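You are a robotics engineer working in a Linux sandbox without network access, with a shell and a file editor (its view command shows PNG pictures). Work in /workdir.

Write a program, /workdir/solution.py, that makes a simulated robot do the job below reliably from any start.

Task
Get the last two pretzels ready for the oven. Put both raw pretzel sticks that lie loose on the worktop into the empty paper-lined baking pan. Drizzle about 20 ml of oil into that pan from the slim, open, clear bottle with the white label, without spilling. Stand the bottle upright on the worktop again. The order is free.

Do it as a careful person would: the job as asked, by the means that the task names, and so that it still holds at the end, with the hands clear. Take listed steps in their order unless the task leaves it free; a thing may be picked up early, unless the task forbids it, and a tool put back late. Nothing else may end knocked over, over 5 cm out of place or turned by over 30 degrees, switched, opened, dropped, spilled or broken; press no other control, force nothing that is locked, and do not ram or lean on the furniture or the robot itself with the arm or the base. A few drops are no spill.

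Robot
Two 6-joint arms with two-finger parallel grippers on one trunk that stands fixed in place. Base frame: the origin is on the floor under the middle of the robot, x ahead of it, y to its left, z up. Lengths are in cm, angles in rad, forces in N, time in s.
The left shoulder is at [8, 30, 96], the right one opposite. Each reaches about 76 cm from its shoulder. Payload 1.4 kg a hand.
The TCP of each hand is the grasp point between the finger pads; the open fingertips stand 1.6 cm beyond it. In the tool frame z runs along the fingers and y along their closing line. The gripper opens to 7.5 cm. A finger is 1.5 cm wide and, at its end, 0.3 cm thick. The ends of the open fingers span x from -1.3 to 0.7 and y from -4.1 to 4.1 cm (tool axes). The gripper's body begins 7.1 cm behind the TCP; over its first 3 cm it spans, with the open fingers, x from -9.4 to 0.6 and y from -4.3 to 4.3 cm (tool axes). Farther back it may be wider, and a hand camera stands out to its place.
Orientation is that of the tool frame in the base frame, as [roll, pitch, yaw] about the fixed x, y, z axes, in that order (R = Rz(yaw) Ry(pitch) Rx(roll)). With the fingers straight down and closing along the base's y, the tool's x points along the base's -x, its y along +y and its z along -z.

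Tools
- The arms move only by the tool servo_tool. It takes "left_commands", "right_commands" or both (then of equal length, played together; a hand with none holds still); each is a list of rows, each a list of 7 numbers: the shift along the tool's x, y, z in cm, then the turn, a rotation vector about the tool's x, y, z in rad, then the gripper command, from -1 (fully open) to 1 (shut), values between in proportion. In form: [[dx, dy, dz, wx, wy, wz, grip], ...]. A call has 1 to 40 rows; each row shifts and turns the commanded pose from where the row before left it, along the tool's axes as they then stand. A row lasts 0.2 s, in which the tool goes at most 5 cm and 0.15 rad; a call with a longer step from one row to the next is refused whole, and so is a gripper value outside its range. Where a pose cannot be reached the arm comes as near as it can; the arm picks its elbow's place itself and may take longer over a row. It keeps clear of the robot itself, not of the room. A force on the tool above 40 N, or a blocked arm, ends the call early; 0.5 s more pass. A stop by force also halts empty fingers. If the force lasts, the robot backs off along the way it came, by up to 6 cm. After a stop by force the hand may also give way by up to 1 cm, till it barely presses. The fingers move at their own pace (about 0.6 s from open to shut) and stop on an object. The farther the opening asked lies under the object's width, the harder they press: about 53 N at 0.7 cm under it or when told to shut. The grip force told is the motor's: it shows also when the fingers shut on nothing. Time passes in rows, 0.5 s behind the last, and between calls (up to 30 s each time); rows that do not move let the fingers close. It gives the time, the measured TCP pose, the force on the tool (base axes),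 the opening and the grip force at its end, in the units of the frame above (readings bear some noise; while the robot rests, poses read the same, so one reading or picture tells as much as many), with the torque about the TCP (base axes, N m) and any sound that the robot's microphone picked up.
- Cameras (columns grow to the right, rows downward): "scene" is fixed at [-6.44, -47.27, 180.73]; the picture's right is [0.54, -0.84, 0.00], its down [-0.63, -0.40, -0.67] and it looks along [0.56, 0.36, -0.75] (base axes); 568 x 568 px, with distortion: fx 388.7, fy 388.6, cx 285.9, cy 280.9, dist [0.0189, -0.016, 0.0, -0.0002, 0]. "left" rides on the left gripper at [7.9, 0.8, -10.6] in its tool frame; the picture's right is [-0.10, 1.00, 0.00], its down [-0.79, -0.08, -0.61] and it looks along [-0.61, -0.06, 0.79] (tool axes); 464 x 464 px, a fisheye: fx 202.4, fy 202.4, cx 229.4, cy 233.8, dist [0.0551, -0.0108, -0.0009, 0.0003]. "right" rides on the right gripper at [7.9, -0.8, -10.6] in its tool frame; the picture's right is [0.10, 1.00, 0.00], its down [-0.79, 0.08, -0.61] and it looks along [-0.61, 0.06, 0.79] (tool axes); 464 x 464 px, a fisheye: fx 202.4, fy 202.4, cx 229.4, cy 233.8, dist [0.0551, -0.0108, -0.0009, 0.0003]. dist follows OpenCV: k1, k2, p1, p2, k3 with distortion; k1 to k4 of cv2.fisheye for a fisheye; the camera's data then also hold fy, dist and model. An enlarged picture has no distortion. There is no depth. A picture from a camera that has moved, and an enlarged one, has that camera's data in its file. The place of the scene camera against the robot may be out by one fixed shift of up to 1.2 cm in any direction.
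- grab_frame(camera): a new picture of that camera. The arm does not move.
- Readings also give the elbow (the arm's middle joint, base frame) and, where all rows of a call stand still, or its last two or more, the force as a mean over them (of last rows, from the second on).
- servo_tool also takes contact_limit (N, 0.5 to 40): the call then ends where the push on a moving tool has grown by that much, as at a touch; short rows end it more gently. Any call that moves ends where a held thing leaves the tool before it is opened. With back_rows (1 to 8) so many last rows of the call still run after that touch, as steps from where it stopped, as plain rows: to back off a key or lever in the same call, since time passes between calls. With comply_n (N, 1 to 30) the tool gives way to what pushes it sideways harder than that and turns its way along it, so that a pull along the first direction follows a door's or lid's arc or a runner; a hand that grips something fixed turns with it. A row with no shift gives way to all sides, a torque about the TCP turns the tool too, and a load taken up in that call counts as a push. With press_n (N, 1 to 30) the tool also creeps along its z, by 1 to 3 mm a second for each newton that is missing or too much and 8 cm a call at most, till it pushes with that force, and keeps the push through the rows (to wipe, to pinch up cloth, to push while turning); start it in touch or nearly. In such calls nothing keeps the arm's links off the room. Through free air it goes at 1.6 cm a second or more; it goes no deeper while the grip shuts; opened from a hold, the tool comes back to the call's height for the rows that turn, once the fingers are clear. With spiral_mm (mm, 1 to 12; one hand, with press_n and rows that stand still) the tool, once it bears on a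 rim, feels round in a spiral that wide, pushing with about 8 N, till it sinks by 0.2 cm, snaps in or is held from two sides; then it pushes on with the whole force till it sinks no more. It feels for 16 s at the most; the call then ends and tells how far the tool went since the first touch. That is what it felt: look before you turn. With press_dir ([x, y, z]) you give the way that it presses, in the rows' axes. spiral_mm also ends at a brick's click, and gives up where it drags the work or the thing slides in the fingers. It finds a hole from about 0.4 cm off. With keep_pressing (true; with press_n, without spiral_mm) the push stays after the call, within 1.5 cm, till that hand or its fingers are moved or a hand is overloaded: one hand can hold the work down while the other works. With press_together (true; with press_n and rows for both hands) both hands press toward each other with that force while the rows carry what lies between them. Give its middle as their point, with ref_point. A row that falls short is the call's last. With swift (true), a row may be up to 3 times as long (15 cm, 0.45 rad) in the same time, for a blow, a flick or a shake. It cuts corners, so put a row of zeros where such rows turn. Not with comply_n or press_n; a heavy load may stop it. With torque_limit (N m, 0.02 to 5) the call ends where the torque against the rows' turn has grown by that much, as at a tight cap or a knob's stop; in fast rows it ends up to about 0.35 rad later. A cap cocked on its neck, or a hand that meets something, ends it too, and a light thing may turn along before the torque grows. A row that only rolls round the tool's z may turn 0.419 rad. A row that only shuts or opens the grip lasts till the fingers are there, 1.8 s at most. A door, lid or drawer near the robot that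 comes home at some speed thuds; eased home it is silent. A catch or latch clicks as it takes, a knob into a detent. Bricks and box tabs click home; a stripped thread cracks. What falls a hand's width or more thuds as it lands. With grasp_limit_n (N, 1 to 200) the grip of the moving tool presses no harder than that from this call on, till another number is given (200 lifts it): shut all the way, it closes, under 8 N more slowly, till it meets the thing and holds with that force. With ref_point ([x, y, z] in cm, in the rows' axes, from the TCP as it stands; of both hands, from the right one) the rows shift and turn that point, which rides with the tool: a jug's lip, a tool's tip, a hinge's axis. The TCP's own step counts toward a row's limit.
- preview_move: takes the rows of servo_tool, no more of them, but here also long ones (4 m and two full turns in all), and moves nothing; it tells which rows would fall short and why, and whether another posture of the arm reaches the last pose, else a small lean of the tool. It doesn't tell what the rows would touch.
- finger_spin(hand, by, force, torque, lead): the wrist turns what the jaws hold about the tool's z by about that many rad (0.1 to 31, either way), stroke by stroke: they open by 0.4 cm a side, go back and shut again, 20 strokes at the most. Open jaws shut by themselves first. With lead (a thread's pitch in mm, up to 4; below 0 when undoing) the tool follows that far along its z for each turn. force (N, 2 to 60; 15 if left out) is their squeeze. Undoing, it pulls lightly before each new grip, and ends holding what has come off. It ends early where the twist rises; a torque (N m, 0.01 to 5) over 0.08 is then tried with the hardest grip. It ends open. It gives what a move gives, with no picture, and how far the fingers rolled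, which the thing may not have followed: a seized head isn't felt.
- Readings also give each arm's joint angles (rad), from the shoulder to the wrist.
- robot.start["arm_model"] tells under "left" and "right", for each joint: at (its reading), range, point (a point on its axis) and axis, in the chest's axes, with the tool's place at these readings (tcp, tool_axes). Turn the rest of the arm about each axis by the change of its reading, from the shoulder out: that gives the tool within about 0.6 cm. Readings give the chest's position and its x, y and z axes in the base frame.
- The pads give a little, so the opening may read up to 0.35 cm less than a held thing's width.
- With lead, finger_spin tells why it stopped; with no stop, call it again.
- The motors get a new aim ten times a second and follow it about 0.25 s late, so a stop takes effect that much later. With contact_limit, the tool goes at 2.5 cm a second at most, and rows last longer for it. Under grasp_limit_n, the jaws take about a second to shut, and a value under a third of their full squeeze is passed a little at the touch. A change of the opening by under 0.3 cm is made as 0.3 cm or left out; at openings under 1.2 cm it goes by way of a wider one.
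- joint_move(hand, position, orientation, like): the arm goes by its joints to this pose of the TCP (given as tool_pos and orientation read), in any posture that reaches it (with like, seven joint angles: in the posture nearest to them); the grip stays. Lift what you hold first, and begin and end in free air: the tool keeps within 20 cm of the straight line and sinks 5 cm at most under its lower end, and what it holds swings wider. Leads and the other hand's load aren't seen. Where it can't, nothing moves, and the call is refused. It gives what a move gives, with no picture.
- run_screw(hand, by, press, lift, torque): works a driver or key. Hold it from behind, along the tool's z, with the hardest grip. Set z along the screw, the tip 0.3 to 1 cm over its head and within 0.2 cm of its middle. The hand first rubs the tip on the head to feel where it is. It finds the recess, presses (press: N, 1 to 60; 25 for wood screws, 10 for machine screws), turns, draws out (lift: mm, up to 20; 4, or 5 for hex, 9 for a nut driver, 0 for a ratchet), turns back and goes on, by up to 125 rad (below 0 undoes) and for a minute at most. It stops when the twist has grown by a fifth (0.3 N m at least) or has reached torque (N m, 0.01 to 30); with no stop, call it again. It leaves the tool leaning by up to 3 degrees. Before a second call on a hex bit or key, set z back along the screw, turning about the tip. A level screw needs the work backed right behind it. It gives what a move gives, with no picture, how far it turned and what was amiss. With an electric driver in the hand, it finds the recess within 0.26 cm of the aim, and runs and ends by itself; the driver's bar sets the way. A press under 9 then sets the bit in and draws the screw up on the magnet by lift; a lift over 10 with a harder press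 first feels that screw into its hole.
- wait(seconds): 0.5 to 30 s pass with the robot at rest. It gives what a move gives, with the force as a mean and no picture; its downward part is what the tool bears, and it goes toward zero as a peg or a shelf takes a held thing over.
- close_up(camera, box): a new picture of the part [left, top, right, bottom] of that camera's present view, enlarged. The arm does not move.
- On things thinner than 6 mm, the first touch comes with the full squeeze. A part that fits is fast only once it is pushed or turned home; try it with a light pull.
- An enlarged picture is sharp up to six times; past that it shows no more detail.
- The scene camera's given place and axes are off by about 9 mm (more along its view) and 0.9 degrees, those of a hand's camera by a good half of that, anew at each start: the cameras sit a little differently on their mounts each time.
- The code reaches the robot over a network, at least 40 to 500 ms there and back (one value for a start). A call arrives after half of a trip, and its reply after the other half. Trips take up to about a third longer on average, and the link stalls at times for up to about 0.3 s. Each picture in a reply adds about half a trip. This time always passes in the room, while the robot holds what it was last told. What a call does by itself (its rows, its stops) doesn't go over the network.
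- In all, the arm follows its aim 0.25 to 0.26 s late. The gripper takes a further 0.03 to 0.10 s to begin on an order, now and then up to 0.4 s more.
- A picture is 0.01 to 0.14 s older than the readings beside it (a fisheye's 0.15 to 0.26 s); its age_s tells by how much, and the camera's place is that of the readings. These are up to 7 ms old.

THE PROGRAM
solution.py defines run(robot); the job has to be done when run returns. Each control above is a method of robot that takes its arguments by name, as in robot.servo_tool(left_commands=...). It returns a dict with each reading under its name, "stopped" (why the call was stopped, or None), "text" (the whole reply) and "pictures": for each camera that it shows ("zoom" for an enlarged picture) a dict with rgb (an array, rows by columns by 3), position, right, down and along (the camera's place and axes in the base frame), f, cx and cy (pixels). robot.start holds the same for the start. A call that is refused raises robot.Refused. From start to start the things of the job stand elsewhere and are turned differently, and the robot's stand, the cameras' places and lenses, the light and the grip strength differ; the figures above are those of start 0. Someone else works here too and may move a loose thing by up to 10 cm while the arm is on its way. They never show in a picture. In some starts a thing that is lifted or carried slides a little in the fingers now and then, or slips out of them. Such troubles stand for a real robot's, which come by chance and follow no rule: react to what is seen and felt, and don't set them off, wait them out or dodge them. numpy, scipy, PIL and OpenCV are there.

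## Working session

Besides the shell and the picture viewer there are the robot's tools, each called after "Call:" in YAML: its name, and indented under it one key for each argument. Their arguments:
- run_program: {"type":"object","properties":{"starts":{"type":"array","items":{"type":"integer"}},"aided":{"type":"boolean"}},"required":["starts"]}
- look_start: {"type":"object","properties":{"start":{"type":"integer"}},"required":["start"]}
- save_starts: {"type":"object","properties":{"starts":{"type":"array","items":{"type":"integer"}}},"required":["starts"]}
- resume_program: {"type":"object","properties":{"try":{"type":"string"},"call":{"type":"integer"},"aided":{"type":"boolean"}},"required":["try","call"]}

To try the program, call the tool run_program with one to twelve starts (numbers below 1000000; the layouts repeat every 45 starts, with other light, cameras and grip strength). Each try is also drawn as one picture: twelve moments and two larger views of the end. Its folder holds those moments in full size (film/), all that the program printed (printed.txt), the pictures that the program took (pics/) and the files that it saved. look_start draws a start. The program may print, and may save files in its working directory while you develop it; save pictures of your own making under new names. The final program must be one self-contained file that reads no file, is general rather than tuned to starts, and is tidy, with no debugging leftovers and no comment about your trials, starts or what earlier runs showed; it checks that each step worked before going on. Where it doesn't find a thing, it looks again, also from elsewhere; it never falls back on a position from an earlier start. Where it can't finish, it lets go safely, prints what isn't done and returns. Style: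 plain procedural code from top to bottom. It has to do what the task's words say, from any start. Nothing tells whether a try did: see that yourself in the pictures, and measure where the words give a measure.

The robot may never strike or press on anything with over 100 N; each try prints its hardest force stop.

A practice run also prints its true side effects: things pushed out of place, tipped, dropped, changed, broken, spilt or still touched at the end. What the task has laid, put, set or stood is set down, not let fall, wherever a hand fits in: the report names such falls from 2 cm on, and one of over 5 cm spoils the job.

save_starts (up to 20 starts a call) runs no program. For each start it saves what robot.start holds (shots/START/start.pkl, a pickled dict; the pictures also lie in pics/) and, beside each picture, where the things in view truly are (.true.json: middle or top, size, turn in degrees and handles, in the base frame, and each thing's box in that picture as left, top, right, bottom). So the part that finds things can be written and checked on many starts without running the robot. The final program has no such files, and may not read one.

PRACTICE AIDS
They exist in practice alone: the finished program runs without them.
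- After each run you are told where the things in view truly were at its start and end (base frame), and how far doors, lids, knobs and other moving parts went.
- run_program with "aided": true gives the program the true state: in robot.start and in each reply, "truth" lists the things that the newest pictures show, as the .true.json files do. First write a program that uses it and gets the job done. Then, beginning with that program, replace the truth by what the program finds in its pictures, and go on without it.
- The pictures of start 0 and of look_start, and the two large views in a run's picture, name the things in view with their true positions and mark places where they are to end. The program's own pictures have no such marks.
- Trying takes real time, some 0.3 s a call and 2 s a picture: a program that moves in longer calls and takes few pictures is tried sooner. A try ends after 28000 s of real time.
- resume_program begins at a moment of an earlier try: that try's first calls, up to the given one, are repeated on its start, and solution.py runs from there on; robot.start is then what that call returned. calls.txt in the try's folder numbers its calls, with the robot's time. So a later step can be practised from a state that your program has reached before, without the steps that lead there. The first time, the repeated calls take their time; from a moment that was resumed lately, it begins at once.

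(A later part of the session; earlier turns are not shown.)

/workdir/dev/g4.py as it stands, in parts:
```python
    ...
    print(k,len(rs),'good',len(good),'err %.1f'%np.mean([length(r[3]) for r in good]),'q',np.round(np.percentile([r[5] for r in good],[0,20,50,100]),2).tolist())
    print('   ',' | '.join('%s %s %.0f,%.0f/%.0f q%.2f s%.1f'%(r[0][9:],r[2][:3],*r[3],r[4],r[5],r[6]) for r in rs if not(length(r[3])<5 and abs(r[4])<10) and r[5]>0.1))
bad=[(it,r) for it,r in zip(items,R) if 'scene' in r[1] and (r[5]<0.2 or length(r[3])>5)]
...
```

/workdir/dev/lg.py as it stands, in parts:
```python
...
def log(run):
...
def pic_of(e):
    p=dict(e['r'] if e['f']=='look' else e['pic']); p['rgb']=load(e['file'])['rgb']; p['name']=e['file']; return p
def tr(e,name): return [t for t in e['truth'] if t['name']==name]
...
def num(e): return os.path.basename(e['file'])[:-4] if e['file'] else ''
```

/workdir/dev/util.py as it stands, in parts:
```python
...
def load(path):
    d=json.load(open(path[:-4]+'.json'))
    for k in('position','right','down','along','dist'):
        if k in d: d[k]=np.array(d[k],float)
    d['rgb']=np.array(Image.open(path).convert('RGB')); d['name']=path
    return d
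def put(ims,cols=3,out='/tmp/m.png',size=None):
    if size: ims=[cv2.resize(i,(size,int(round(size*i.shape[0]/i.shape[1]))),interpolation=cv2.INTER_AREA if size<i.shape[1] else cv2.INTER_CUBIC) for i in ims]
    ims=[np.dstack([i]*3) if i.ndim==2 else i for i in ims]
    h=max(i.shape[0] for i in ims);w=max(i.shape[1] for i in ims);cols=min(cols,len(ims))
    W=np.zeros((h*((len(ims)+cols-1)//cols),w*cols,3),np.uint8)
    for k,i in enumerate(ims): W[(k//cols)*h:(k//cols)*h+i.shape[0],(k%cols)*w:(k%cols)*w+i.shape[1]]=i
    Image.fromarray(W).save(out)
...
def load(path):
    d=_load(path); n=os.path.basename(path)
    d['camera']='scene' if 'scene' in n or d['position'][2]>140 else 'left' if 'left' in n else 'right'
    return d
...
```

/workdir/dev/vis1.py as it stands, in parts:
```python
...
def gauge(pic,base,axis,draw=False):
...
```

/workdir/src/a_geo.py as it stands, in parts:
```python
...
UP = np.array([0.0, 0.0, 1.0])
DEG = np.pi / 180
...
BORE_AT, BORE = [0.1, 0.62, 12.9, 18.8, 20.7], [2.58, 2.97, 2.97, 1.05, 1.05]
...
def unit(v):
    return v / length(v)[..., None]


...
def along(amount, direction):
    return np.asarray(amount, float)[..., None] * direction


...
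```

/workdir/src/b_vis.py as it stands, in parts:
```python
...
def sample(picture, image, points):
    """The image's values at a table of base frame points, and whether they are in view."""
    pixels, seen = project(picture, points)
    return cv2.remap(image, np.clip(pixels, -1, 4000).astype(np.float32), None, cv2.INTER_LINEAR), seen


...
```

```bash
cd /workdir && cat src/f_job.py; cat mk.sh; cat dev/wrap.py dev/lg.py
```

```text
# ---------------------------------------------------------------- looking the worktop over

def same_pan(a, b, within):
    return length(a[:3, 3] - b[:3, 3]) < within and abs(wrapped(bearing(a[:3, 0]) - bearing(b[:3, 0]), np.pi)) < 0.25


def agreed_pan(sightings):
    """The mean pose of the sightings that back each other best, or None."""
    groups = [[(pan, sure) for pan, sure in sightings if sure > 0 and same_pan(pan, first, 10)] for first, _ in sightings]
    group = max(groups, key=lambda members: sum(sure for _, sure in members))
    if sum(sure for _, sure in group) < 0.4:
        return None
    pans, weights = np.array([pan for pan, _ in group]), np.array([sure for _, sure in group]) ** 2
    yaw = bearing(weights @ heading(2 * bearing(pans[:, :3, 0]))) / 2
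    return pose(np.average(pans[:, :3, 3], axis=0, weights=weights), turn(yaw * UP))


def within_reach(point):
    return min(length(point - arm_base(hand)) for hand in SIDE) < 72


def lies_in(pan, stick):
    return rim_gap(pan, stick_points(stick.middle, stick.angle)[1:-1]).min() > 0


def sight_bottle(job, picture, near=None):
    """Foot and axis of the bottle, confirmed in an enlarged picture; or None."""
    foot, axis, match = find_bottle(picture, near)
    if match < 0.3:
        return None
    enlarged = look(job, picture["camera"], box_around(picture, foot + 5 * axis, 8))
    foot, axis, match = fit_bottle(enlarged, foot, axis, (0.3, 0.12, 0.05))
    return (foot, axis) if match > 0.45 else None


def survey(job, view):
    """Look from both lookouts and the scene camera for the pan, the sticks and the bottle."""
    travel(job, {hand: lookout(hand, azimuth * DEG) for hand, azimuth in zip(SIDE, VIEWS[view % len(VIEWS)])})
    pictures = [look(job, camera) for camera in ("right", "left", "scene")]
    for picture in pictures[:2]:
        hand = picture["camera"]
        if hand not in job.mount:
            shift, match = mount_error(picture, tool(job, hand))
            if match > 0.55:
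                job.mount[hand] = shift

    sightings = [find_pan(picture) for picture in pictures]
    job.pan = agreed_pan(sightings)
    if job.pan is None:
        return False

    choices = []
    for picture, (pan, sure) in zip(pictures, sightings):
        offset = (job.pan - pan)[:3, 3] * (sure > 0.2 and same_pan(pan, job.pan, 10))
        sticks = [stick for stick in find_sticks(picture) if within_reach(stick.middle)]
        for stick in sticks:
            stick.middle = stick.middle + offset
        choices.append([stick for stick in sticks if stick_gap(stick.middle, job.not_dough) > 3])
    sticks = max(choices, key=lambda found: sum(1 / (3 + stick.odd) for stick in found[:2]))
    inside = [stick for stick in sticks if lies_in(job.pan, stick) and stick.odd < 7]
    if len(inside) > len(job.laid):
        job.laid = inside[:2]
    job.loose = [stick for stick in sticks if not lies_in(job.pan, stick)][:2 - len(job.laid)]

    for picture in pictures[:2]:
        found = sight_bottle(job, picture)
        if found and within_reach(on_worktop(picture, found[0])):
            job.bottle = on_worktop(picture, found[0])
            break
    return True


def check_pan(job, picture):
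    """Correct the pan's pose from a nearer picture."""
    pan, sure = find_pan(picture, job.pan)
    if sure > 0.4:
        job.pan = pan


# ---------------------------------------------------------------- the sticks

def spot_stick(picture, place, within):
    """The stick that lies nearest to the place, or None."""
    sticks = [stick for stick in find_sticks(picture) if length(stick.middle - place) < within]
    return min(sticks, key=lambda stick: length(stick.middle - place) + stick.odd / 2, default=None)


def line_up(job, hand, stick, kept):
    """Bring the open fingers close over the stick; gives the poses for taking and laying it, or None."""
    for _ in range(5):
        plan = plan_transfer(hand, pinches(hand, stick, job.pan, job.bottle), job.laid + kept, job.pan, job.bottle)
        if plan is None or not travel(job, {hand: raised(hand, plan[0], job.pan, job.bottle)}):
            return None
        take, lay = plan
        near = np.clip(WORKTOP + 14 - carried(take, [[7.9, 0, -10.6]])[0, 2], 3.5, STICK_LIFT)
        for allowed in (3.0, 1.5):
            seen = spot_stick(look(job, hand), stick.middle, 16)
            if seen is None or lies_in(job.pan, seen):
                return None
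            twist = wrapped(seen.angle - stick.angle, np.pi)
            miss = length(seen.middle - stick.middle) + 5 * abs(twist)
            take = pose(seen.middle, turn(twist * UP)) @ shifted(take, -stick.middle)
            stick = seen
            if miss > allowed or not fits(hand, take, job.pan, job.bottle, 0.03):
                break
            if allowed < 2:
                return take, lay
            over = shifted(take, near * UP)
            job.opening[hand] = 5.0
            if not glide(job, hand, over if fits(hand, over, slack=0.03) else raised(hand, take, job.pan, job.bottle)):
                return None
    return None


def pick_stick(job, hand, take):
    """Set the fingertips on the worktop on both sides of the stick, and pinch it gently."""
    if not (glide(job, hand, shifted(take, 1.5 * UP)) and glide(job, hand, shifted(take, 0.6 * UP))):
        return False
    touch_down(job, hand, 2)
    job.touched = tool(job, hand)[2, 3] - take[2, 3]
    job.opening[hand] = 3.2
    follow(job, {hand: [shifted(tool(job, hand), (0.2 - 0.9 * abs(take[2, 1])) * UP)]}, grasp_limit_n=5)
    job.opening[hand] = 1.8
    return follow(job, {hand: [tool(job, hand)] * 4})


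def holds_stick(job, hand, picture):
    """Whether there is dough between the fingertips."""
    image = log_colours(picture, 1.0)
    x, y = combinations([0.5, 1.0, 1.5, 2.0], [-0.3, 0, 0.3])
    colours, _ = sample(picture, image, carried(tool(job, hand), np.column_stack([x, y, 0 * x]))[None])
    return 0.11 < np.median(yellow(colours - worktop_white(picture, image))) < 0.85


def lay_stick(job, hand, take, lay, kept):
    """Carry the stick over the pan and lay it down there; says whether it lies there."""
    travel(job, {hand: raised(hand, lay, job.pan, job.bottle)})
    picture = look(job, hand)
    if not holds_stick(job, hand, picture):
        return False
    check_pan(job, picture)
    angle = bearing(lay[:3, 1]) + np.pi / 2
    if rim_gap(job.pan, stick_points(lay[:3, 3], angle)).min() < 2:
        lay = (plan_transfer(hand, take[None], job.laid + kept, job.pan, job.bottle) or (take, lay))[1]
        travel(job, {hand: raised(hand, lay, job.pan, job.bottle)})
    low = shifted(lay, (STICK_DROP + np.clip(job.touched, -1, 1) / 2) * UP)
    glide(job, hand, low, 2.0)
    set_opening(job, hand, 4.2)
    glide(job, hand, raised(hand, lay, job.pan, job.bottle))
    job.opening[hand] = FULL_OPENING
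    stick = spot_stick(look(job, hand), lay[:3, 3], 5)
    if stick is None or not lies_in(job.pan, stick):
        return False
    job.laid.append(stick)
    return True


def move_stick(job):
    """One try at bringing the first loose stick into the pan."""
    plan = plan_sticks(job.loose, job.laid, job.pan, job.bottle)
    if plan is None:
        return False
    hand, kept = plan
    make_room(job, hand)
    poses = line_up(job, hand, job.loose[0], kept)
    done = False
    if poses:
        take, lay = poses
        pinched = pick_stick(job, hand, take) and holds_stick(job, hand, look(job, hand))
        if not pinched:
            set_opening(job, hand, 4.2)
        glide(job, hand, raised(hand, take, job.pan, job.bottle))
        done = pinched and lay_stick(job, hand, take, lay, kept)
    job.opening[hand] = FULL_OPENING
    return done


# ---------------------------------------------------------------- the bottle

def standing(foot, axis, azimuth):
    """The pose of a bottle with this foot and axis, its x toward the azimuth."""
    y = unit(np.cross(axis, heading(azimuth)))
    return pose(foot, np.column_stack([np.cross(y, axis), y, axis]))


def holds_bottle(job, hand):
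    return abs(job.reading[hand + "_opening"] - 2 * BOTTLE_RADIUS) < 0.7


def track_bottle(job, hold):
    """An enlarged picture of the held bottle's foot, with foot and axis; notes any sliding in the fingers."""
    picture = look(job, hold.hand, hold.box)
    camera = camera_pose(picture)
    known = camera @ hold.seen
    foot, axis, match = fit_bottle(picture, known[:3, 3], known[:3, 2], (0.1, 0.04), (1, 0, 1.5, 0), 0.02)
    if match < 0.45 or length(foot - known[:3, 3]) > 0.3:
        foot, axis, match = max((foot, axis, match), key=lambda fit: fit[2], *[
            fit_bottle(picture, known[:3, 3], known[:3, 2], (0.6, 0.25, 0.1, 0.04), (1, 0, 1.5, 0), 0.06)])
    if match > 0.4 and (hold.held is None or length(foot - known[:3, 3]) > 0.35 or length(axis - known[:3, 2]) > 0.04):
        known = pose(foot, turn(np.cross(known[:3, 2], axis)) @ known[:3, :3])
        hold.seen = np.linalg.inv(camera) @ known
    hold.held = np.linalg.inv(tool(job, hold.hand)) @ known
    return picture, known[:3, 3], known[:3, 2]


def take_bottle(job):
    """Close in on the bottle, looking at each step, and grip it; gives the hold, or None."""
    for _ in range(4):
        plan = plan_side_grasp(job.bottle, job.pan, job.laid)
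        if plan is None:
            return None
        hand, azimuth, dip = plan
        make_room(job, hand)
        grasp = side_grasp(job.bottle, azimuth, dip)
        if not travel(job, {hand: stood_off(grasp, STAND_OFF)}):
            return None
        for back, ahead, allowed in ((STAND_OFF, 6.0, 3.0), (6.0, 2.5, 1.5), (2.5, 0.0, 1.0)):
            found = sight_bottle(job, look(job, hand), job.bottle)
            if found is None:
                glide(job, hand, stood_off(grasp, STAND_OFF))
                return None
            bottle = standing(*found, azimuth)
            aim = bottle @ side_grasp(np.zeros(3), 0.0, dip)
            aim[2, 3] = np.clip(aim[2, 3], grasp[2, 3] - 1, grasp[2, 3] + 1)
            job.bottle = np.append(aim[:2, 3], WORKTOP)
            if length(aim[:3, 3] - grasp[:3, 3]) > allowed:
                glide(job, hand, stood_off(grasp, STAND_OFF))
                break
            grasp = aim
            if not (glide(job, hand, stood_off(grasp, ahead + 0.5), 2.0) and glide(job, hand, stood_off(grasp, ahead))):
                glide(job, hand, stood_off(grasp, STAND_OFF))
                return None
        else:
            job.opening[hand] = 0.0
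            follow(job, {hand: [tool(job, hand)] * 6}, grasp_limit_n=30)
            if not holds_bottle(job, hand):
                let_go(job, hand)
                return None
            picture = look(job, hand)
            hold = SimpleNamespace(hand=hand, held=None, seen=np.linalg.inv(camera_pose(picture)) @ bottle,
                                   box=box_around(picture, carried(bottle, [2 * UP])[0], 4.6))
            track_bottle(job, hold)
            hold.home = tool(job, hand) @ hold.held
            return hold
    return None


def let_go(job, hand):
    """Open the fingers and draw them back from the bottle."""
    set_opening(job, hand, FULL_OPENING)
    now = tool(job, hand)
    return follow(job, {hand: np.concatenate([straight(now, stood_off(now, 6), 2.0),
                                              straight(stood_off(now, 6), stood_off(now, STAND_OFF))])})


def carry_bottle(job, hold, bottles):
    """Lead the held bottle through these poses by straight ways."""
    stops = [tool(job, hold.hand), *(np.array(bottles) @ np.linalg.inv(hold.held))]
    arrived = follow(job, {hold.hand: np.concatenate([straight(a, b, 3.0) for a, b in zip(stops, stops[1:])])})
    return arrived and holds_bottle(job, hold.hand)


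def tilt_bottle(job, hold, tilt, stay=0, pace=5 * DEG):
    """Tilt the bottle over the spout's spot, and keep it so for some rows."""
    tilts = hold.tilt + (tilt - hold.tilt) * eased(max(2, int(np.ceil(1.6 * abs(tilt - hold.tilt) / pace))))
    path = pouring(hold.spout, np.append(tilts, [tilt] * stay)) @ np.linalg.inv(hold.held)
    arrived = follow(job, {hold.hand: path})
    hold.tilt = np.arccos(np.clip((tool(job, hold.hand) @ hold.held)[2, 2], -1, 1))
    return arrived and holds_bottle(job, hold.hand)


def read_gauge(job, hold):
    """Tilt and level of the oil at rest, from two pictures that agree; or None."""
    levels = []
    for _ in range(5):
        order(job, "wait", seconds=1.0)
        picture, foot, axis = track_bottle(job, hold)
        level, match = oil_level(picture, foot, axis)
        if match > 0.6:
            if levels and abs(level - levels[-1]) < 0.04:
                return np.arccos(axis[2]), (level + levels[-1]) / 2
            levels.append(level)
    return None


def head_of(volume, tilt):
    """How far the oil stands above the lip."""
    level = solve(lambda guess: volume_below(tilt, guess) - volume, -10, 20)
    return level - BOTTLE_HEIGHT * np.cos(tilt) + BORE[-1] * np.sin(tilt)


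def outflow(volume, tilt, seconds):
    """What runs out at this tilt in this time."""
    head = head_of(volume, tilt)
    fall = (head - head_of(volume - 10, tilt)) / 10
    poured = 0.0
    for _ in range(30):
        poured += 13 * max(0, head - fall * poured - 0.27) ** 2.2 * seconds / 30
    return poured


def drizzle(job, hold):
    """Pour in portions, gauging what is left in the bottle after each."""
    readings = []
    for tilt in (68, 74, 80):
        if not tilt_bottle(job, hold, tilt * DEG):
            return
        readings.append(read_gauge(job, hold))
    readings = [r for r in readings if r]
    if not readings:
        return
    (low, low_level), (high, high_level) = readings[0], readings[-1]
    error = 0.0
    if len(readings) > 1:
        error = solve(lambda e: volume_below(high + e, high_level) - volume_below(low + e, low_level), -8 * DEG, 8 * DEG)
    gauge_tilt = low
    if not tilt_bottle(job, hold, gauge_tilt):
        return
    reading = read_gauge(job, hold)
    if not reading:
        return
    full = volume = volume_below(reading[0] + error, reading[1])
    lead, share = error, 0.45
    for _ in range(6):
        missing = OIL_WANTED - job.poured
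        if missing < 1.5:
            break
        tilt = solve(lambda t: outflow(volume, t + lead, 3.0) - share * missing, 70 * DEG, MOST_TILT)
        if not (tilt_bottle(job, hold, tilt - 7 * DEG) and tilt_bottle(job, hold, tilt, 12)):
            return
        tilt = hold.tilt
        if not tilt_bottle(job, hold, gauge_tilt, pace=7 * DEG):
            return
        reading = read_gauge(job, hold)
        if not reading:
            return
        left = volume_below(reading[0] + error, reading[1])
        lead = solve(lambda e: outflow(volume, tilt + e, 3.0) - max(volume - left, 0.3), -12 * DEG, 12 * DEG)
        share = 1.0 if volume - left > 2 else 0.6
        volume, job.poured = left, full - left


def stand_bottle(job, hold):
    """Set the bottle down where it stood, and let go."""
    hand = hold.hand
    lifted = shifted(hold.home, (BOTTLE_CARRY - WORKTOP) * UP)
    carry_bottle(job, hold, [lifted])
    track_bottle(job, hold)
    carry_bottle(job, hold, [shifted(hold.home, 0.8 * UP)])
    touch_down(job, hand, 3)
    let_go(job, hand)
    return sight_bottle(job, look(job, hand), hold.home[:3, 3]) is not None


def use_bottle(job):
    """One try at pouring the oil and standing the bottle back."""
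    hold = take_bottle(job)
    if hold is None:
        return
    job.bottle_stands = False
    hold.spout, hold.tilt = plan_spout(hold.hand, hold.held, job.pan, job.laid), 0.0
    if hold.spout:
        if carry_bottle(job, hold, [shifted(hold.home, (BOTTLE_CARRY - WORKTOP) * UP), pouring(hold.spout, np.array(0.0))]):
            track_bottle(job, hold)
            drizzle(job, hold)
            tilt_bottle(job, hold, 0.0, pace=7 * DEG)
    if holds_bottle(job, hold.hand):
        job.bottle_stands = stand_bottle(job, hold)
    else:
        let_go(job, hold.hand)


# ---------------------------------------------------------------- the job

def run(robot):
    job = SimpleNamespace(robot=robot, reading=robot.start, opening=dict.fromkeys(SIDE, FULL_OPENING), mount={},
                          pan=None, bottle=None, loose=[], laid=[], not_dough=[], poured=0.0, bottle_stands=True)
    rise(job)
    view = 0
    for _ in range(8):
        if len(job.laid) == 2:
            break
        if not (survey(job, view) and job.loose and move_stick(job)):
            view += 1
    for view in range(4):
        if job.poured > 0 or not job.bottle_stands:
            break
        job.bottle = None
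        if survey(job, view + 1) and job.bottle is not None:
            use_bottle(job)
    travel(job, {hand: lookout(hand, 0.0) for hand in SIDE})
    print("Sticks in the pan: %d. Oil poured: %.1f ml. Bottle stands: %s." % (len(job.laid), job.poured, job.bottle_stands))
#!/bin/bash
cd /workdir
if [ "$1" = final ]; then cat src/*.py > solution.py; else cat src/*.py dev/wrap.py $1 > solution.py; fi
python3 -m py_compile solution.py && wc -l solution.py


# ---- development log
import pickle as _pickle, sys as _sys, time as _time, traceback as _tb
_LOG = []
def _plain(v):
    if isinstance(v, dict): return {k: _plain(x) for k, x in v.items() if k not in ('rgb', 'robot', 'reading', 'arm_model')}
    if isinstance(v, SimpleNamespace): return SimpleNamespace(**_plain(vars(v)))
    if isinstance(v, (list, tuple)): return [_plain(x) for x in v]
    if isinstance(v, np.ndarray): return v.copy()
    if callable(v): return None
    return v
def _trace(name):
    f = globals()[name]
    def g(*a, **k):
        callers = [x.name for x in _tb.extract_stack()[:-1] if x.name not in ('g', '<listcomp>', '<genexpr>', '<lambda>')][-4:]
        t = _time.process_time()
        r = f(*a, **k)
        _LOG.append(dict(f=name, by=callers, a=_plain(a[1:] if name == 'order' else a), k=_plain(k), r=_plain(r), cpu=_time.process_time() - t))
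        return r
    globals()[name] = g
for _n in ('order look find_pan find_sticks find_bottle fit_bottle mount_error oil_level holds_stick survey line_up pick_stick lay_stick '
           'move_stick take_bottle track_bottle read_gauge tilt_bottle drizzle stand_bottle sight_bottle plan_sticks plan_transfer plan_side_grasp').split():
    if _n in globals(): _trace(_n)
_run = run
def run(robot):
    t = _time.time()
    _LOG.append(dict(f='start', by=[], a=[], k={}, r=_plain(robot.start), cpu=0))
    try: _run(robot)
    except Exception: print(_tb.format_exc()[-700:])
    finally:
        _pickle.dump(_LOG, open('log.pkl', 'wb')); print('real %.0f s' % (_time.time() - t))
import sys; sys.path.insert(0,'/workdir/dev')
from util import *
exec(parts('a','b','c','d','e','f','g','h'))
np.set_printoptions(precision=1,suppress=True,linewidth=200)
def log(run):
    L=pickle.load(open(glob.glob(f'/workdir/runs/{run}/log.pkl')[0],'rb'))
    files=sorted(f for f in glob.glob(f'/workdir/runs/{run}/pics/*.png') if not os.path.basename(f).startswith('000'))
    i=0; reading=L[0]['r']; truth=[]; pic=None; n=0; known={}
    for e in L:
        if e['f']=='order':
            n+=1; r=e['r']
            if 'left_tool_pos' in r: reading=r
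            if r.get('pictures'): pic=files[i] if i<len(files) else None; i+=1; truth=r.get('truth',[])
        e.update(reading=reading,truth=truth,file=pic,n=n,t=reading['time_s'])
        key=lambda p:(p['camera'],tuple(np.round(p['position'],3)),p['f'],p['cx'])
        if e['f']=='look': known[key(e['r'])]=(pic,truth)
        for x in e['a']:
            if isinstance(x,dict) and 'camera' in x: e['file'],e['truth']=known[key(x)]; e['pic']=x
    return L
def pic_of(e):
    p=dict(e['r'] if e['f']=='look' else e['pic']); p['rgb']=load(e['file'])['rgb']; p['name']=e['file']; return p
def tr(e,name): return [t for t in e['truth'] if t['name']==name]
def tool_of(e,hand): return tool(SimpleNamespace(reading=e['reading']),hand)
def stick_angle(t):
    k=np.array(t['corners'])[:,:2]; return bearing(np.linalg.svd(k-k.mean(0))[2][0])
def num(e): return os.path.basename(e['file'])[:-4] if e['file'] else ''
```

```bash
cd /workdir && ls dev; cat dev/util.py; cat dev/tl.py; cat dev/g1.py dev/g8.py; cat dev/t10.py
```

```text
e1.py
e2.py
e3.py
e4.py
e5.py
g1.py
g2.py
g3.py
g4.py
g5.py
g6.py
g7.py
g8.py
lg.py
lib0.py
mont.py
t1.py
t10.py
t11.py
t2.py
t3.py
t4.py
t5.py
t6.py
t7.py
t8.py
t9.py
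tl.py
util.py
vis0.py
vis1.py
wrap.py
import json,numpy as np,cv2,pickle,glob,os
from PIL import Image
def load(path):
    d=json.load(open(path[:-4]+'.json'))
    for k in('position','right','down','along','dist'):
        if k in d: d[k]=np.array(d[k],float)
    d['rgb']=np.array(Image.open(path).convert('RGB')); d['name']=path
    return d
def put(ims,cols=3,out='/tmp/m.png',size=None):
    if size: ims=[cv2.resize(i,(size,int(round(size*i.shape[0]/i.shape[1]))),interpolation=cv2.INTER_AREA if size<i.shape[1] else cv2.INTER_CUBIC) for i in ims]
    ims=[np.dstack([i]*3) if i.ndim==2 else i for i in ims]
    h=max(i.shape[0] for i in ims);w=max(i.shape[1] for i in ims);cols=min(cols,len(ims))
    W=np.zeros((h*((len(ims)+cols-1)//cols),w*cols,3),np.uint8)
    for k,i in enumerate(ims): W[(k//cols)*h:(k//cols)*h+i.shape[0],(k%cols)*w:(k%cols)*w+i.shape[1]]=i
    Image.fromarray(W).save(out)
def things(s):
    T={};st=[]
    for cam in('scene','left','right'):
      for o in json.load(open(f'/workdir/shots/{s}/pics/000_{cam}.true.json'))['things']:
        if o['name']=='pretzel stick':
            if o['centre'] not in [x['centre'] for x in st]: st.append(o)
        else: T[o['name']]=o
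    T['sticks']=st
    return T
def poly(im,uv,col=(255,0,255),closed=False,k=1,th=1):
    cv2.polylines(im,[np.round(((np.asarray(uv)+.5)*k-.5)*8).astype(np.int32)],closed,col,th,cv2.LINE_AA,3)
_load=load
def load(path):
    d=_load(path); n=os.path.basename(path)
    d['camera']='scene' if 'scene' in n or d['position'][2]>140 else 'left' if 'left' in n else 'right'
    return d
def parts(*names): return ''.join(open(f).read() for f in sorted(glob.glob('/workdir/src/*.py')) if os.path.basename(f)[0] in names)
from lg import *
run=sys.argv[1]; what=sys.argv[2] if len(sys.argv)>2 else 'psb'; lo,hi=(map(float,sys.argv[3:5]) if len(sys.argv)>4 else (0,1e9))
for e in log(run):
    f,r,a=e['f'],e['r'],e['a']; o=None; by=e['by'][-1] if e['by'] else ''
    if not lo<=e['t']<=hi: continue
    if f=='find_pan' and 'p' in what:
        t=tr(e,'parchment sheet'); b=tr(e,'baking pan')
        o='pan %s %s q%.2f'%(by,num(e),r[1])+(' err %s %.0f'%(r[0][:2,3]-t[0]['centre'][:2],wrapped(bearing(r[0][:3,0])-(b[0]['yaw']+90)*DEG,np.pi)/DEG) if t and b else ' at %s'%r[0][:2,3])
    if f=='find_sticks' and 's' in what:
        o='sticks %s %s'%('/'.join(e['by'][-2:]),num(e)); T=tr(e,'pretzel stick')
        for s in r[:3]:
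            t=min(T,key=lambda t:length(s.middle-t['centre'])) if T else None
            o+=' (%s odd%.1f)'%('e%s %.0f'%(s.middle[:2]-t['centre'][:2],wrapped(s.angle-stick_angle(t),np.pi)/DEG) if t and length(s.middle-t['centre'])<9 else 'X%s'%s.middle[:2],s.odd)
    if f=='holds_stick' and 's' in what:
        h=a[1]; T=tool_of(e,h); t=min(tr(e,'pretzel stick'),key=lambda t:length(T[:3,3]-t['centre']),default=None)
        o='holds %s %s open %.2f F %.1f tcp %s'%(num(e),r,e['reading'][h+'_opening'],e['reading'][h+'_gripper_force'],T[:3,3])+(' stick %s low %.1f'%(np.array(t['centre'])-T[:3,3],min(c[2] for c in t['corners'])) if t else '')
    if f=='pick_stick' and 's' in what: o='pick %s %s touched %.2f lean %.0f cant %.0f'%(a[1],r,getattr(a[0],'touched',9),lean_of(a[2])/DEG,np.arcsin(a[2][2,1])/DEG)
    if f=='lay_stick' and 's' in what: o='lay %s at %s lean %.0f cant %.0f'%(r,a[3][:2,3],lean_of(a[3])/DEG,np.arcsin(a[3][2,1])/DEG)
    if f in('line_up','plan_sticks','plan_transfer','plan_side_grasp','take_bottle') and r is None: o=f+' None'
    if f=='sight_bottle' and 'b' in what:
        t=tr(e,'oil bottle'); o='sight %s %s '%(by,num(e))
        if r: o+='%s lean %s'%('err %s'%(r[0]+8*r[1]-t[0]['centre']+2.3*UP) if t else r[0],r[1][:2]/DEG)
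        o+=' q %s'%np.round(Q[-2:],2).tolist()
    if f in('fit_bottle','find_bottle'):
        Q=globals().get('Q',[])+[r[2]] if by!='find_bottle' else globals().get('Q',[])
    if f=='mount_error' and 'm' in what: o='mount %s %.2f'%(np.round(r[0],2).tolist(),r[1])
    if f=='oil_level' and 'o' in what:
        t=tr(e,'oil bottle'); tilt=np.arccos(a[2][2]); o='oil %s tilt %.1f (%s) level %.2f q%.2f V %.1f'%(num(e),tilt/DEG,t[0]['tilt'] if t else '',r[0],r[1],volume_below(tilt,r[0]))
    if f=='tilt_bottle' and 'o' in what: o='tilt %.1f -> %.1f %s'%(a[2]/DEG,a[1].tilt/DEG,r)
    if f=='order':
        if r.get('stopped'): o='STOP %s %s'%(e['by'][-3:],r['stopped'][:110])
        for k in r:
            if 'reach' in k or 'sound' in k or 'hear' in k or 'microphone' in k: o=(o or '')+' NOTE %s %s %s'%(e['by'][-3:-1],k[:30],str(r[k])[:100])
    if o: print('%3d %5.1f'%(e['n'],e['t']),o)
from lg import *
def draw(p,foot,axis,level,k=1):
    im=p['rgb'].copy()
    a=np.linspace(0,2*np.pi,60); x=unit(np.cross(axis,[1.,0,.1])); y=np.cross(axis,x)
    for h,r in((0,BOTTLE_RADIUS),(LABEL_LOW,BOTTLE_RADIUS)):
        for u in project(p,foot+h*axis+r*(along(np.cos(a),x)+along(np.sin(a),y)))[0]: cv2.circle(im,tuple(np.round(u).astype(int)),1,(0,200,255),-1)
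    if level is not None:
        s,w=oil_shore(axis,UP[None],np.array([level]))
        for u in project(p,foot+s[0][w[0]])[0]: cv2.circle(im,tuple(np.round(u).astype(int)),1,(255,0,0),-1)
    return im
if __name__=='__main__':
  ims=[]
  for spec in sys.argv[1:]:
    run,ns=spec.split(':'); ns=ns.split(',')
    for e in log(run):
        if e['f']=='oil_level' and num(e)[:3] in ns:
            p=pic_of(e); im=draw(p,e['a'][1],e['a'][2],e['r'][0]); cv2.putText(im,run[-3:]+num(e),(5,20),0,.6,(255,0,255),2); ims.append(im)
            C=camera_pose(p); print(run,num(e),np.round((e['a'][1]-C[:3,3])@C[:3,:3],2).tolist(),np.round(e['a'][2]@C[:3,:3],3).tolist(),im.shape,p['f'])
  put(ims,3)
from g1 import *
ims=[]
for spec in sys.argv[1:]:
    run,ns=spec.split(':'); ns=ns.split(',')
    for e in log(run):
        if e['f']=='oil_level' and num(e)[:3] in ns:
            p=pic_of(e); im=cv2.resize(p['rgb'],None,fx=2,fy=2,interpolation=cv2.INTER_CUBIC)
            s,w=oil_shore(e['a'][2],UP[None],np.array([e['r'][0]]))
            for u in project(p,e['a'][1]+s[0][w[0]])[0][::2]: cv2.circle(im,tuple(np.round(2*u+.5).astype(int)),1,(255,0,0),-1)
            c=(2*project(p,e['a'][1]+e['a'][2]*.8)[0]).astype(int); im=im[max(0,c[1]-170):c[1]+150,max(0,c[0]-300):c[0]+300].copy()
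            cv2.putText(im,run[9:]+' '+num(e),(5,20),0,.6,(255,0,255),2); ims.append(im)
put(ims,3)
import sys; sys.path.insert(0,'dev')
from util import *; import time
exec(parts('a','b','c','d'))
def world(s):
    T=things(s); pan=T['baking pan']; P=pose(np.array([*pan['centre'][:2],WORKTOP]),turn(UP*(pan['yaw']+90)*DEG))
    b=np.array([*T['oil bottle']['centre'][:2],WORKTOP]); st=[]
    for t in T['sticks']:
        k=np.array(t['corners'])[:,:2]; u=np.linalg.svd(k-k.mean(0))[2][0]; st.append(SimpleNamespace(middle=np.array([*t['centre'][:2],STICK_MIDDLE]),angle=bearing(u)))
    return P,b,st
def ang(T): 
    a=bearing(T[:3,1])-np.pi/2; return a
if __name__=='__main__':
  for V,t in((76.3,93.3),(76.3,93.9),(76,95.3),(72,95.3)):
    t*=DEG; print(V,solve(lambda L:volume_below(t,L)-V,-6,6)-(20.7*np.cos(t)-1.05*np.sin(t)))
  for s in map(int,sys.argv[1:]) if sys.argv[1:] else range(45):
    P,b,st=world(s); laid=[]; out=''; t0=time.time()
    for n,k in enumerate(st):
        r=plan_sticks(st[n:],laid,P,b)
        if not r: out+=' NONE'; continue
        h,kept=r; G,D=plan_transfer(h,pinches(h,k,P,b),laid+kept,P,b)
        gap=stick_gap(stick_points(D[:3,3],ang(D)),laid).min()
        laid.append(SimpleNamespace(middle=D[:3,3],angle=ang(D)))
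        A,B=raised(h,G,P,b),raised(h,D,P,b)
        ro=plan_route(h,A,B,P,b); ok=fits(h,np.concatenate([straight(A,G),straight(B,shifted(D,.7*UP)),ro]),P,b,.02).all()
        out+=' | %s l%.0f c%.0f->%s y%.0f l%.0f c%.0f rim%.1f g%.0f n%d%s'%(h[0],lean_of(G)/DEG,np.arcsin(G[2,1])/DEG,in_pan_axes(P,D[:3,3]).round().astype(int),wrapped(ang(D)-bearing(P[:3,0]),np.pi)/DEG,lean_of(D)/DEG,np.arcsin(D[2,1])/DEG,rim_gap(P,stick_points(laid[-1].middle,laid[-1].angle)).min(),gap,len(ro),'' if ok else ' BAD')
    r=plan_side_grasp(b,P,laid)
    if r:
        h,az,dip=r; G=side_grasp(b,az,dip); held=np.linalg.inv(G)@pose(b,turn(az*UP)); sp=plan_spout(h,held,P,laid)
        ro=plan_route(h,lookout(h,0.),stood_off(G,STAND_OFF),P,b)
        ok=fits(h,straight(shifted(G,5.5*UP),pouring(sp,np.array(0.))@np.linalg.inv(held)),P,slack=.05).all()
        out+='' if h=='right' and dip>.3 and ok else ' || %s sk%.0f dip%.0f spot%s side%d az%.0f n%d %s'%(h[0],(az-bearing(b-arm_base(h)))/DEG,dip/DEG,in_pan_axes(P,sp.spot).round().astype(int),sp.side,sp.azimuth/DEG,len(ro),'' if ok and fits(h,ro[:-4],P,b,0).all() else 'BAD%d'%ok)
    else: out+=' || NONE'
    print(s,out,'%.1fs'%(time.time()-t0))
```

```bash
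cd /workdir && ls runs; ls runs/010_start0 runs/010_start0/pics | head -120; cat runs/010_start0/printed.txt; python3 dev/tl.py 010_start0 o
```

```text
004_start0
005_start0
006_start0
007_start0
008_start0
008_start1
008_start8
008_start9
009_start0
010_start0
010_start1
010_start19
010_start3
010_start5
010_start9
runs/010_start0:
calls.txt
film
film.png
log.pkl
pics
printed.txt
solution.py

runs/010_start0/pics:
000_left.json
000_left.png
000_right.json
000_right.png
000_scene.json
000_scene.png
004_right.json
004_right.png
005_left.json
005_left.png
006_scene.json
006_scene.png
007_zoom.json
007_zoom.png
013_right.json
013_right.png
015_right.json
015_right.png
027_right.json
027_right.png
028_left.json
028_left.png
029_scene.json
029_scene.png
030_zoom.json
030_zoom.png
035_right.json
035_right.png
037_right.json
037_right.png
039_right.json
039_right.png
047_right.json
047_right.png
050_right.json
050_right.png
053_right.json
053_right.png
054_left.json
054_left.png
055_scene.json
055_scene.png
056_zoom.json
056_zoom.png
057_zoom.json
057_zoom.png
062_right.json
062_right.png
064_right.json
064_right.png
076_right.json
076_right.png
077_left.json
077_left.png
078_scene.json
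078_scene.png
079_zoom.json
079_zoom.png
084_right.json
084_right.png
086_right.json
086_right.png
088_right.json
088_right.png
090_right.json
090_right.png
093_right.json
093_right.png
095_right.json
095_right.png
097_right.json
097_right.png
098_left.json
098_left.png
100_scene.json
100_scene.png
101_zoom.json
101_zoom.png
102_zoom.json
102_zoom.png
106_right.json
106_right.png
108_right.json
108_right.png
111_right.json
111_right.png
121_right.json
121_right.png
122_left.json
122_left.png
123_scene.json
123_scene.png
124_zoom.json
124_zoom.png
128_right.json
128_right.png
130_right.json
130_right.png
132_right.json
132_right.png
134_right.json
134_right.png
137_right.json
137_right.png
147_right.json
147_right.png
148_left.json
148_left.png
149_scene.json
149_scene.png
Sticks in the pan: 0. Oil poured: 27.3 ml. Bottle stands: True.
real 1336 s
 16  35.6 STOP ['move_stick', 'pick_stick', 'follow'] stopped in row 4 (right hand): the held thing left the tool; the commanded pose is now the measured one
 38  77.7 STOP ['lay_stick', 'travel', 'follow'] stopped in row 7 (right hand): the held thing left the tool; the commanded pose is now the measured one
 55 106.4 STOP ['move_stick', 'pick_stick', 'follow'] stopped in row 4 (right hand): the held thing left the tool; the commanded pose is now the measured one
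 75 149.2 line_up None
 93 181.8 STOP ['move_stick', 'pick_stick', 'follow'] stopped in row 4 (right hand): the held thing left the tool; the commanded pose is now the measured one
116 221.4 STOP ['move_stick', 'pick_stick', 'follow'] stopped in row 2 (right hand): the held thing left the tool; the commanded pose is now the measured one
128 249.9 line_up None
178 336.5 tilt 68.0 -> 67.0 True
180 338.2 oil 213_zoom tilt 67.1 (68) level 0.97 q0.86 V 80.8
182 340.7 oil 215_zoom tilt 67.1 (68) level 0.97 q0.86 V 80.9
183 342.8 tilt 74.0 -> 73.9 True
185 344.4 oil 218_zoom tilt 73.8 (74) level 0.46 q0.81 V 82.9
187 346.8 oil 220_zoom tilt 73.8 (74) level 0.46 q0.81 V 83.2
188 348.6 tilt 80.0 -> 79.7 True
190 350.2 oil 223_zoom tilt 79.7 (80) level -0.11 q0.78 V 84.8
192 352.7 oil 225_zoom tilt 79.7 (80) level -0.11 q0.78 V 84.8
193 355.1 tilt 67.1 -> 68.7 True
195 356.7 oil 229_zoom tilt 68.6 (69) level 0.87 q0.80 V 81.5
197 359.4 oil 231_zoom tilt 68.6 (69) level 0.87 q0.81 V 81.5
198 362.5 tilt 90.3 -> 88.9 True
199 366.1 tilt 97.3 -> 97.5 True
200 368.2 tilt 67.1 -> 68.4 True
202 369.8 oil 236_zoom tilt 68.5 (69) level 0.27 q0.78 V 52.9
204 372.4 oil 238_zoom tilt 68.4 (69) level 0.27 q0.78 V 52.9
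205 377.3 tilt 0.0 -> 0.0 True
```

```bash
cd /workdir && for s in 1 9 5 3; do echo == $s; python3 dev/tl.py 010_start$s o | grep -v STOP; done; python3 dev/g8.py 010_start0:213,218,223,236 2>&1 | tail -3
```

```text
== 1
103 208.4  NOTE ['pick_stick', 'glide'] left hand out of reach, approa row 5 (row 5: joint 4 at its end (1 is at the shoulder); short by 0.6 cm and 0.035 rad)
104 209.3  NOTE ['pick_stick', 'glide'] left hand out of reach, approa row 1 (row 1: joint 4 at its end (1 is at the shoulder); short by 0.4 cm and 0.035 rad)
169 329.9  NOTE ['lay_stick', 'travel'] right hand out of reach, appro row 33 (row 33: joint 4 at its end (1 is at the shoulder); short by 0.4 cm and 0.0 rad)
170 330.8  NOTE ['lay_stick', 'travel'] right hand out of reach, appro row 1 (row 1: joint 4 at its end (1 is at the shoulder); short by 2.0 cm and 0.017 rad)
171 331.8  NOTE ['lay_stick', 'travel'] right hand out of reach, appro row 1 (row 1: joint 4 at its end (1 is at the shoulder); short by 1.8 cm and 0.035 rad)
175 337.4  NOTE ['lay_stick', 'glide'] right hand out of reach, appro row 3 (row 3: the arm can't take that pose from this posture; short by 1.6 cm and 0.0 rad)
206 386.6 tilt 68.0 -> 67.2 True
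208 388.3 oil 239_zoom tilt 67.0 (67) level 1.73 q0.45 V 122.9
210 391.8 oil 242_zoom tilt 67.0 (67) level 1.68 q0.45 V 119.6
212 394.5 oil 244_zoom tilt 67.0 (67) level 1.80 q0.46 V 127.3
214 397.2 oil 246_zoom tilt 67.0 (67) level 1.77 q0.45 V 125.6
216 399.9 oil 248_zoom tilt 67.0 (67) level 1.85 q0.46 V 130.5
217 402.4 tilt 74.0 -> 73.3 True
219 404.2 oil 251_zoom tilt 73.4 (73) level 0.83 q0.51 V 103.7
221 406.8 oil 253_zoom tilt 73.4 (73) level 0.83 q0.50 V 103.8
223 410.2 oil 255_zoom tilt 73.4 (73) level 0.83 q0.50 V 104.0
225 413.2 oil 258_zoom tilt 73.6 (73) level 0.81 q0.52 V 103.8
227 416.4 oil 260_zoom tilt 73.6 (73) level 0.81 q0.51 V 103.6
228 419.5 tilt 80.0 -> 80.2 True
230 421.2 oil 263_zoom tilt 80.1 (79) level 0.05 q0.58 V 99.5
232 424.5 oil 265_zoom tilt 80.1 (79) level 0.06 q0.58 V 100.5
234 428.2 oil 267_zoom tilt 80.1 (80) level 0.07 q0.57 V 101.0
236 431.5 oil 269_zoom tilt 80.1 (80) level 0.08 q0.58 V 101.6
238 434.4 oil 271_zoom tilt 80.1 (80) level 0.09 q0.58 V 102.4
239 440.1 tilt 0.0 -> 1.9 True
== 9
119 202.7 tilt 68.0 -> 67.0 True
121 204.3 oil 146_zoom tilt 67.1 (67) level 0.65 q0.84 V 65.1
123 206.7 oil 148_zoom tilt 67.1 (67) level 0.65 q0.83 V 65.3
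124 208.5 tilt 74.0 -> 74.0 True
126 210.1 oil 152_zoom tilt 73.9 (74) level 0.70 q0.92 V 98.5
128 212.3 oil 154_zoom tilt 73.9 (74) level 0.70 q0.92 V 98.6
129 214.1 tilt 80.0 -> 79.9 True
131 215.9 oil 157_zoom tilt 79.9 (80) level -0.28 q0.66 V 74.9
133 218.9 oil 159_zoom tilt 79.9 (80) level -0.26 q0.66 V 76.2
134 221.5 tilt 67.1 -> 68.4 True
136 223.1 oil 163_zoom tilt 68.4 (69) level 0.75 q0.85 V 74.4
138 225.9 oil 165_zoom tilt 68.3 (69) level 0.75 q0.85 V 74.3
139 229.8 tilt 93.4 -> 91.9 True
140 234.0 tilt 100.4 -> 100.7 True
141 236.2 tilt 67.1 -> 68.2 True
143 237.9 oil 171_zoom tilt 68.2 (69) level -0.32 q0.94 V 30.9
145 240.2 oil 173_zoom tilt 68.2 (69) level -0.32 q0.94 V 30.8
146 244.8 tilt 0.0 -> 0.8 True
== 5
118 239.9  NOTE ['pick_stick', 'glide'] right hand out of reach, appro row 1 (row 1: the arm is stretched; short by 1.0 cm and 0.035 rad)
228 421.1 tilt 68.0 -> 67.0 True
230 422.8 oil 263_zoom tilt 67.1 (67) level 0.97 q0.89 V 80.5
232 425.2 oil 265_zoom tilt 67.1 (67) level 0.97 q0.89 V 80.5
233 427.3 tilt 74.0 -> 74.0 True
235 429.0 oil 269_zoom tilt 73.9 (74) level 0.44 q0.84 V 81.9
237 431.6 oil 271_zoom tilt 73.9 (74) level 0.43 q0.83 V 81.8
238 433.5 tilt 80.0 -> 79.5 True
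240 435.1 oil 274_zoom tilt 79.6 (80) level -0.11 q0.81 V 84.0
242 437.7 oil 276_zoom tilt 79.6 (80) level -0.11 q0.81 V 84.1
243 440.2 tilt 67.1 -> 69.0 True
245 441.9 oil 279_zoom tilt 69.0 (69) level 0.82 q0.88 V 80.4
247 444.4 oil 281_zoom tilt 68.9 (69) level 0.82 q0.88 V 80.3
248 447.9 tilt 90.3 -> 88.8 True
249 451.5 tilt 97.3 -> 97.1 True
250 453.6 tilt 67.1 -> 68.3 True
252 455.3 oil 287_zoom tilt 68.3 (69) level 0.36 q0.86 V 56.2
254 458.1 oil 289_zoom tilt 68.3 (69) level 0.36 q0.87 V 56.2
255 463.2 tilt 0.0 -> 1.2 True
== 3
 78 133.9 plan_sticks None
```

View /tmp/m.png

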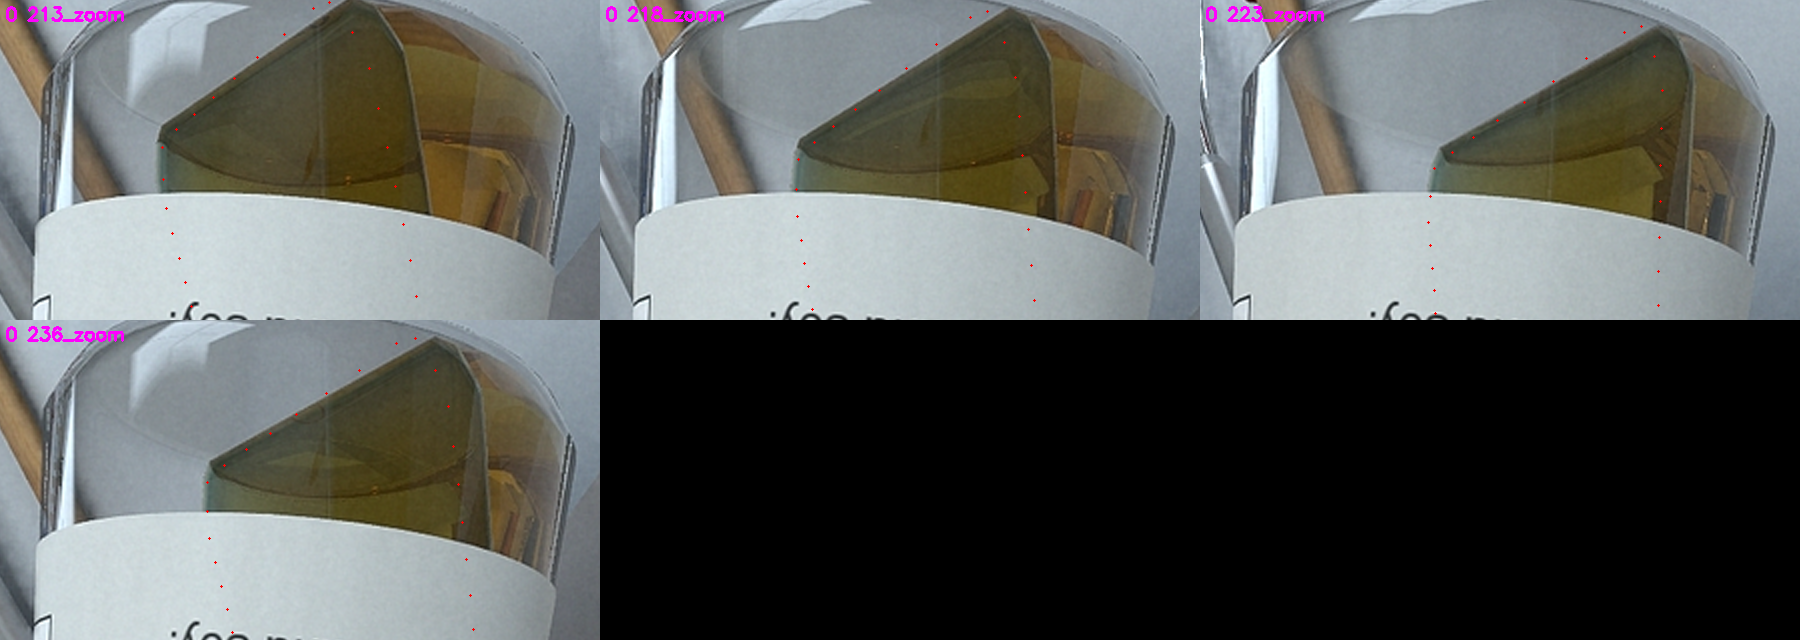

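```bash
cd /workdir && cat > dev/h1.py <<'E'
from lg import *
G=[]
for run in ('010_start0','010_start1','010_start5','010_start9'):
    last=None
    for e in log(run):
        if e['f']=='oil_level':
            tilt=np.arccos(e['a'][2][2])
            t=tr(e,'oil bottle')
            G.append(dict(run=run[9:],name=num(e)[:3],pic=pic_of(e),foot=e['a'][1],axis=e['a'][2],old=e['r'],true=t[0] if t else None))
pickle.dump(G,open('/tmp/gauge.pkl','wb'))
print(len(G)); print(G[0]['true'])
E
python3 dev/h1.py; cat > dev/h2.py <<'E'
from lg import *
G=pickle.load(open('/tmp/gauge.pkl','rb'))
ims=[]; prev=None
for g in G:
    p,foot,axis=g['pic'],g['foot'],g['axis']; tilt=np.arccos(axis[2])
    key=(g['run'],round(tilt/DEG/2))
    if key==prev: prev=None; 
    elif prev is None or True:
        prev=key
        across=unit(UP-axis[2]*axis); side=np.cross(axis,across); side*=np.sign((p['position']-foot)@side)
        L,h=np.meshgrid(np.arange(2.6,-2.0,-0.0125),np.arange(0.0,2.4,0.0125),indexing='ij')
        rise=(L-h*axis[2])/np.sin(tilt); half=np.sqrt(np.maximum(np.interp(h,BORE_AT,BORE)**2-rise**2,0))
        im,seen=sample(p,p['rgb'],foot+along(h,axis)+along(rise,across)+along(half,side))
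        im=np.clip(im.astype(float)**0.7*5.5,0,255).astype(np.uint8)
        cv2.putText(im,'%s %s %.0f'%(g['run'],g['name'],tilt/DEG),(2,14),0,.5,(255,0,255),1)
        y=int((2.6-g['old'][0])/0.0125); im[y:y+2,:12]=(255,0,0)
        ims.append(im)
put(ims,9)
E
python3 dev/h2.py
```

```text
45
{'name': 'oil bottle', 'centre': [54.1, -38.1, 102.9], 'size': [6.4, 6.1, 20.7], 'yaw': 143.0, 'tilt': 68, 'foot_top_z': [95.3, 110.4]}
```

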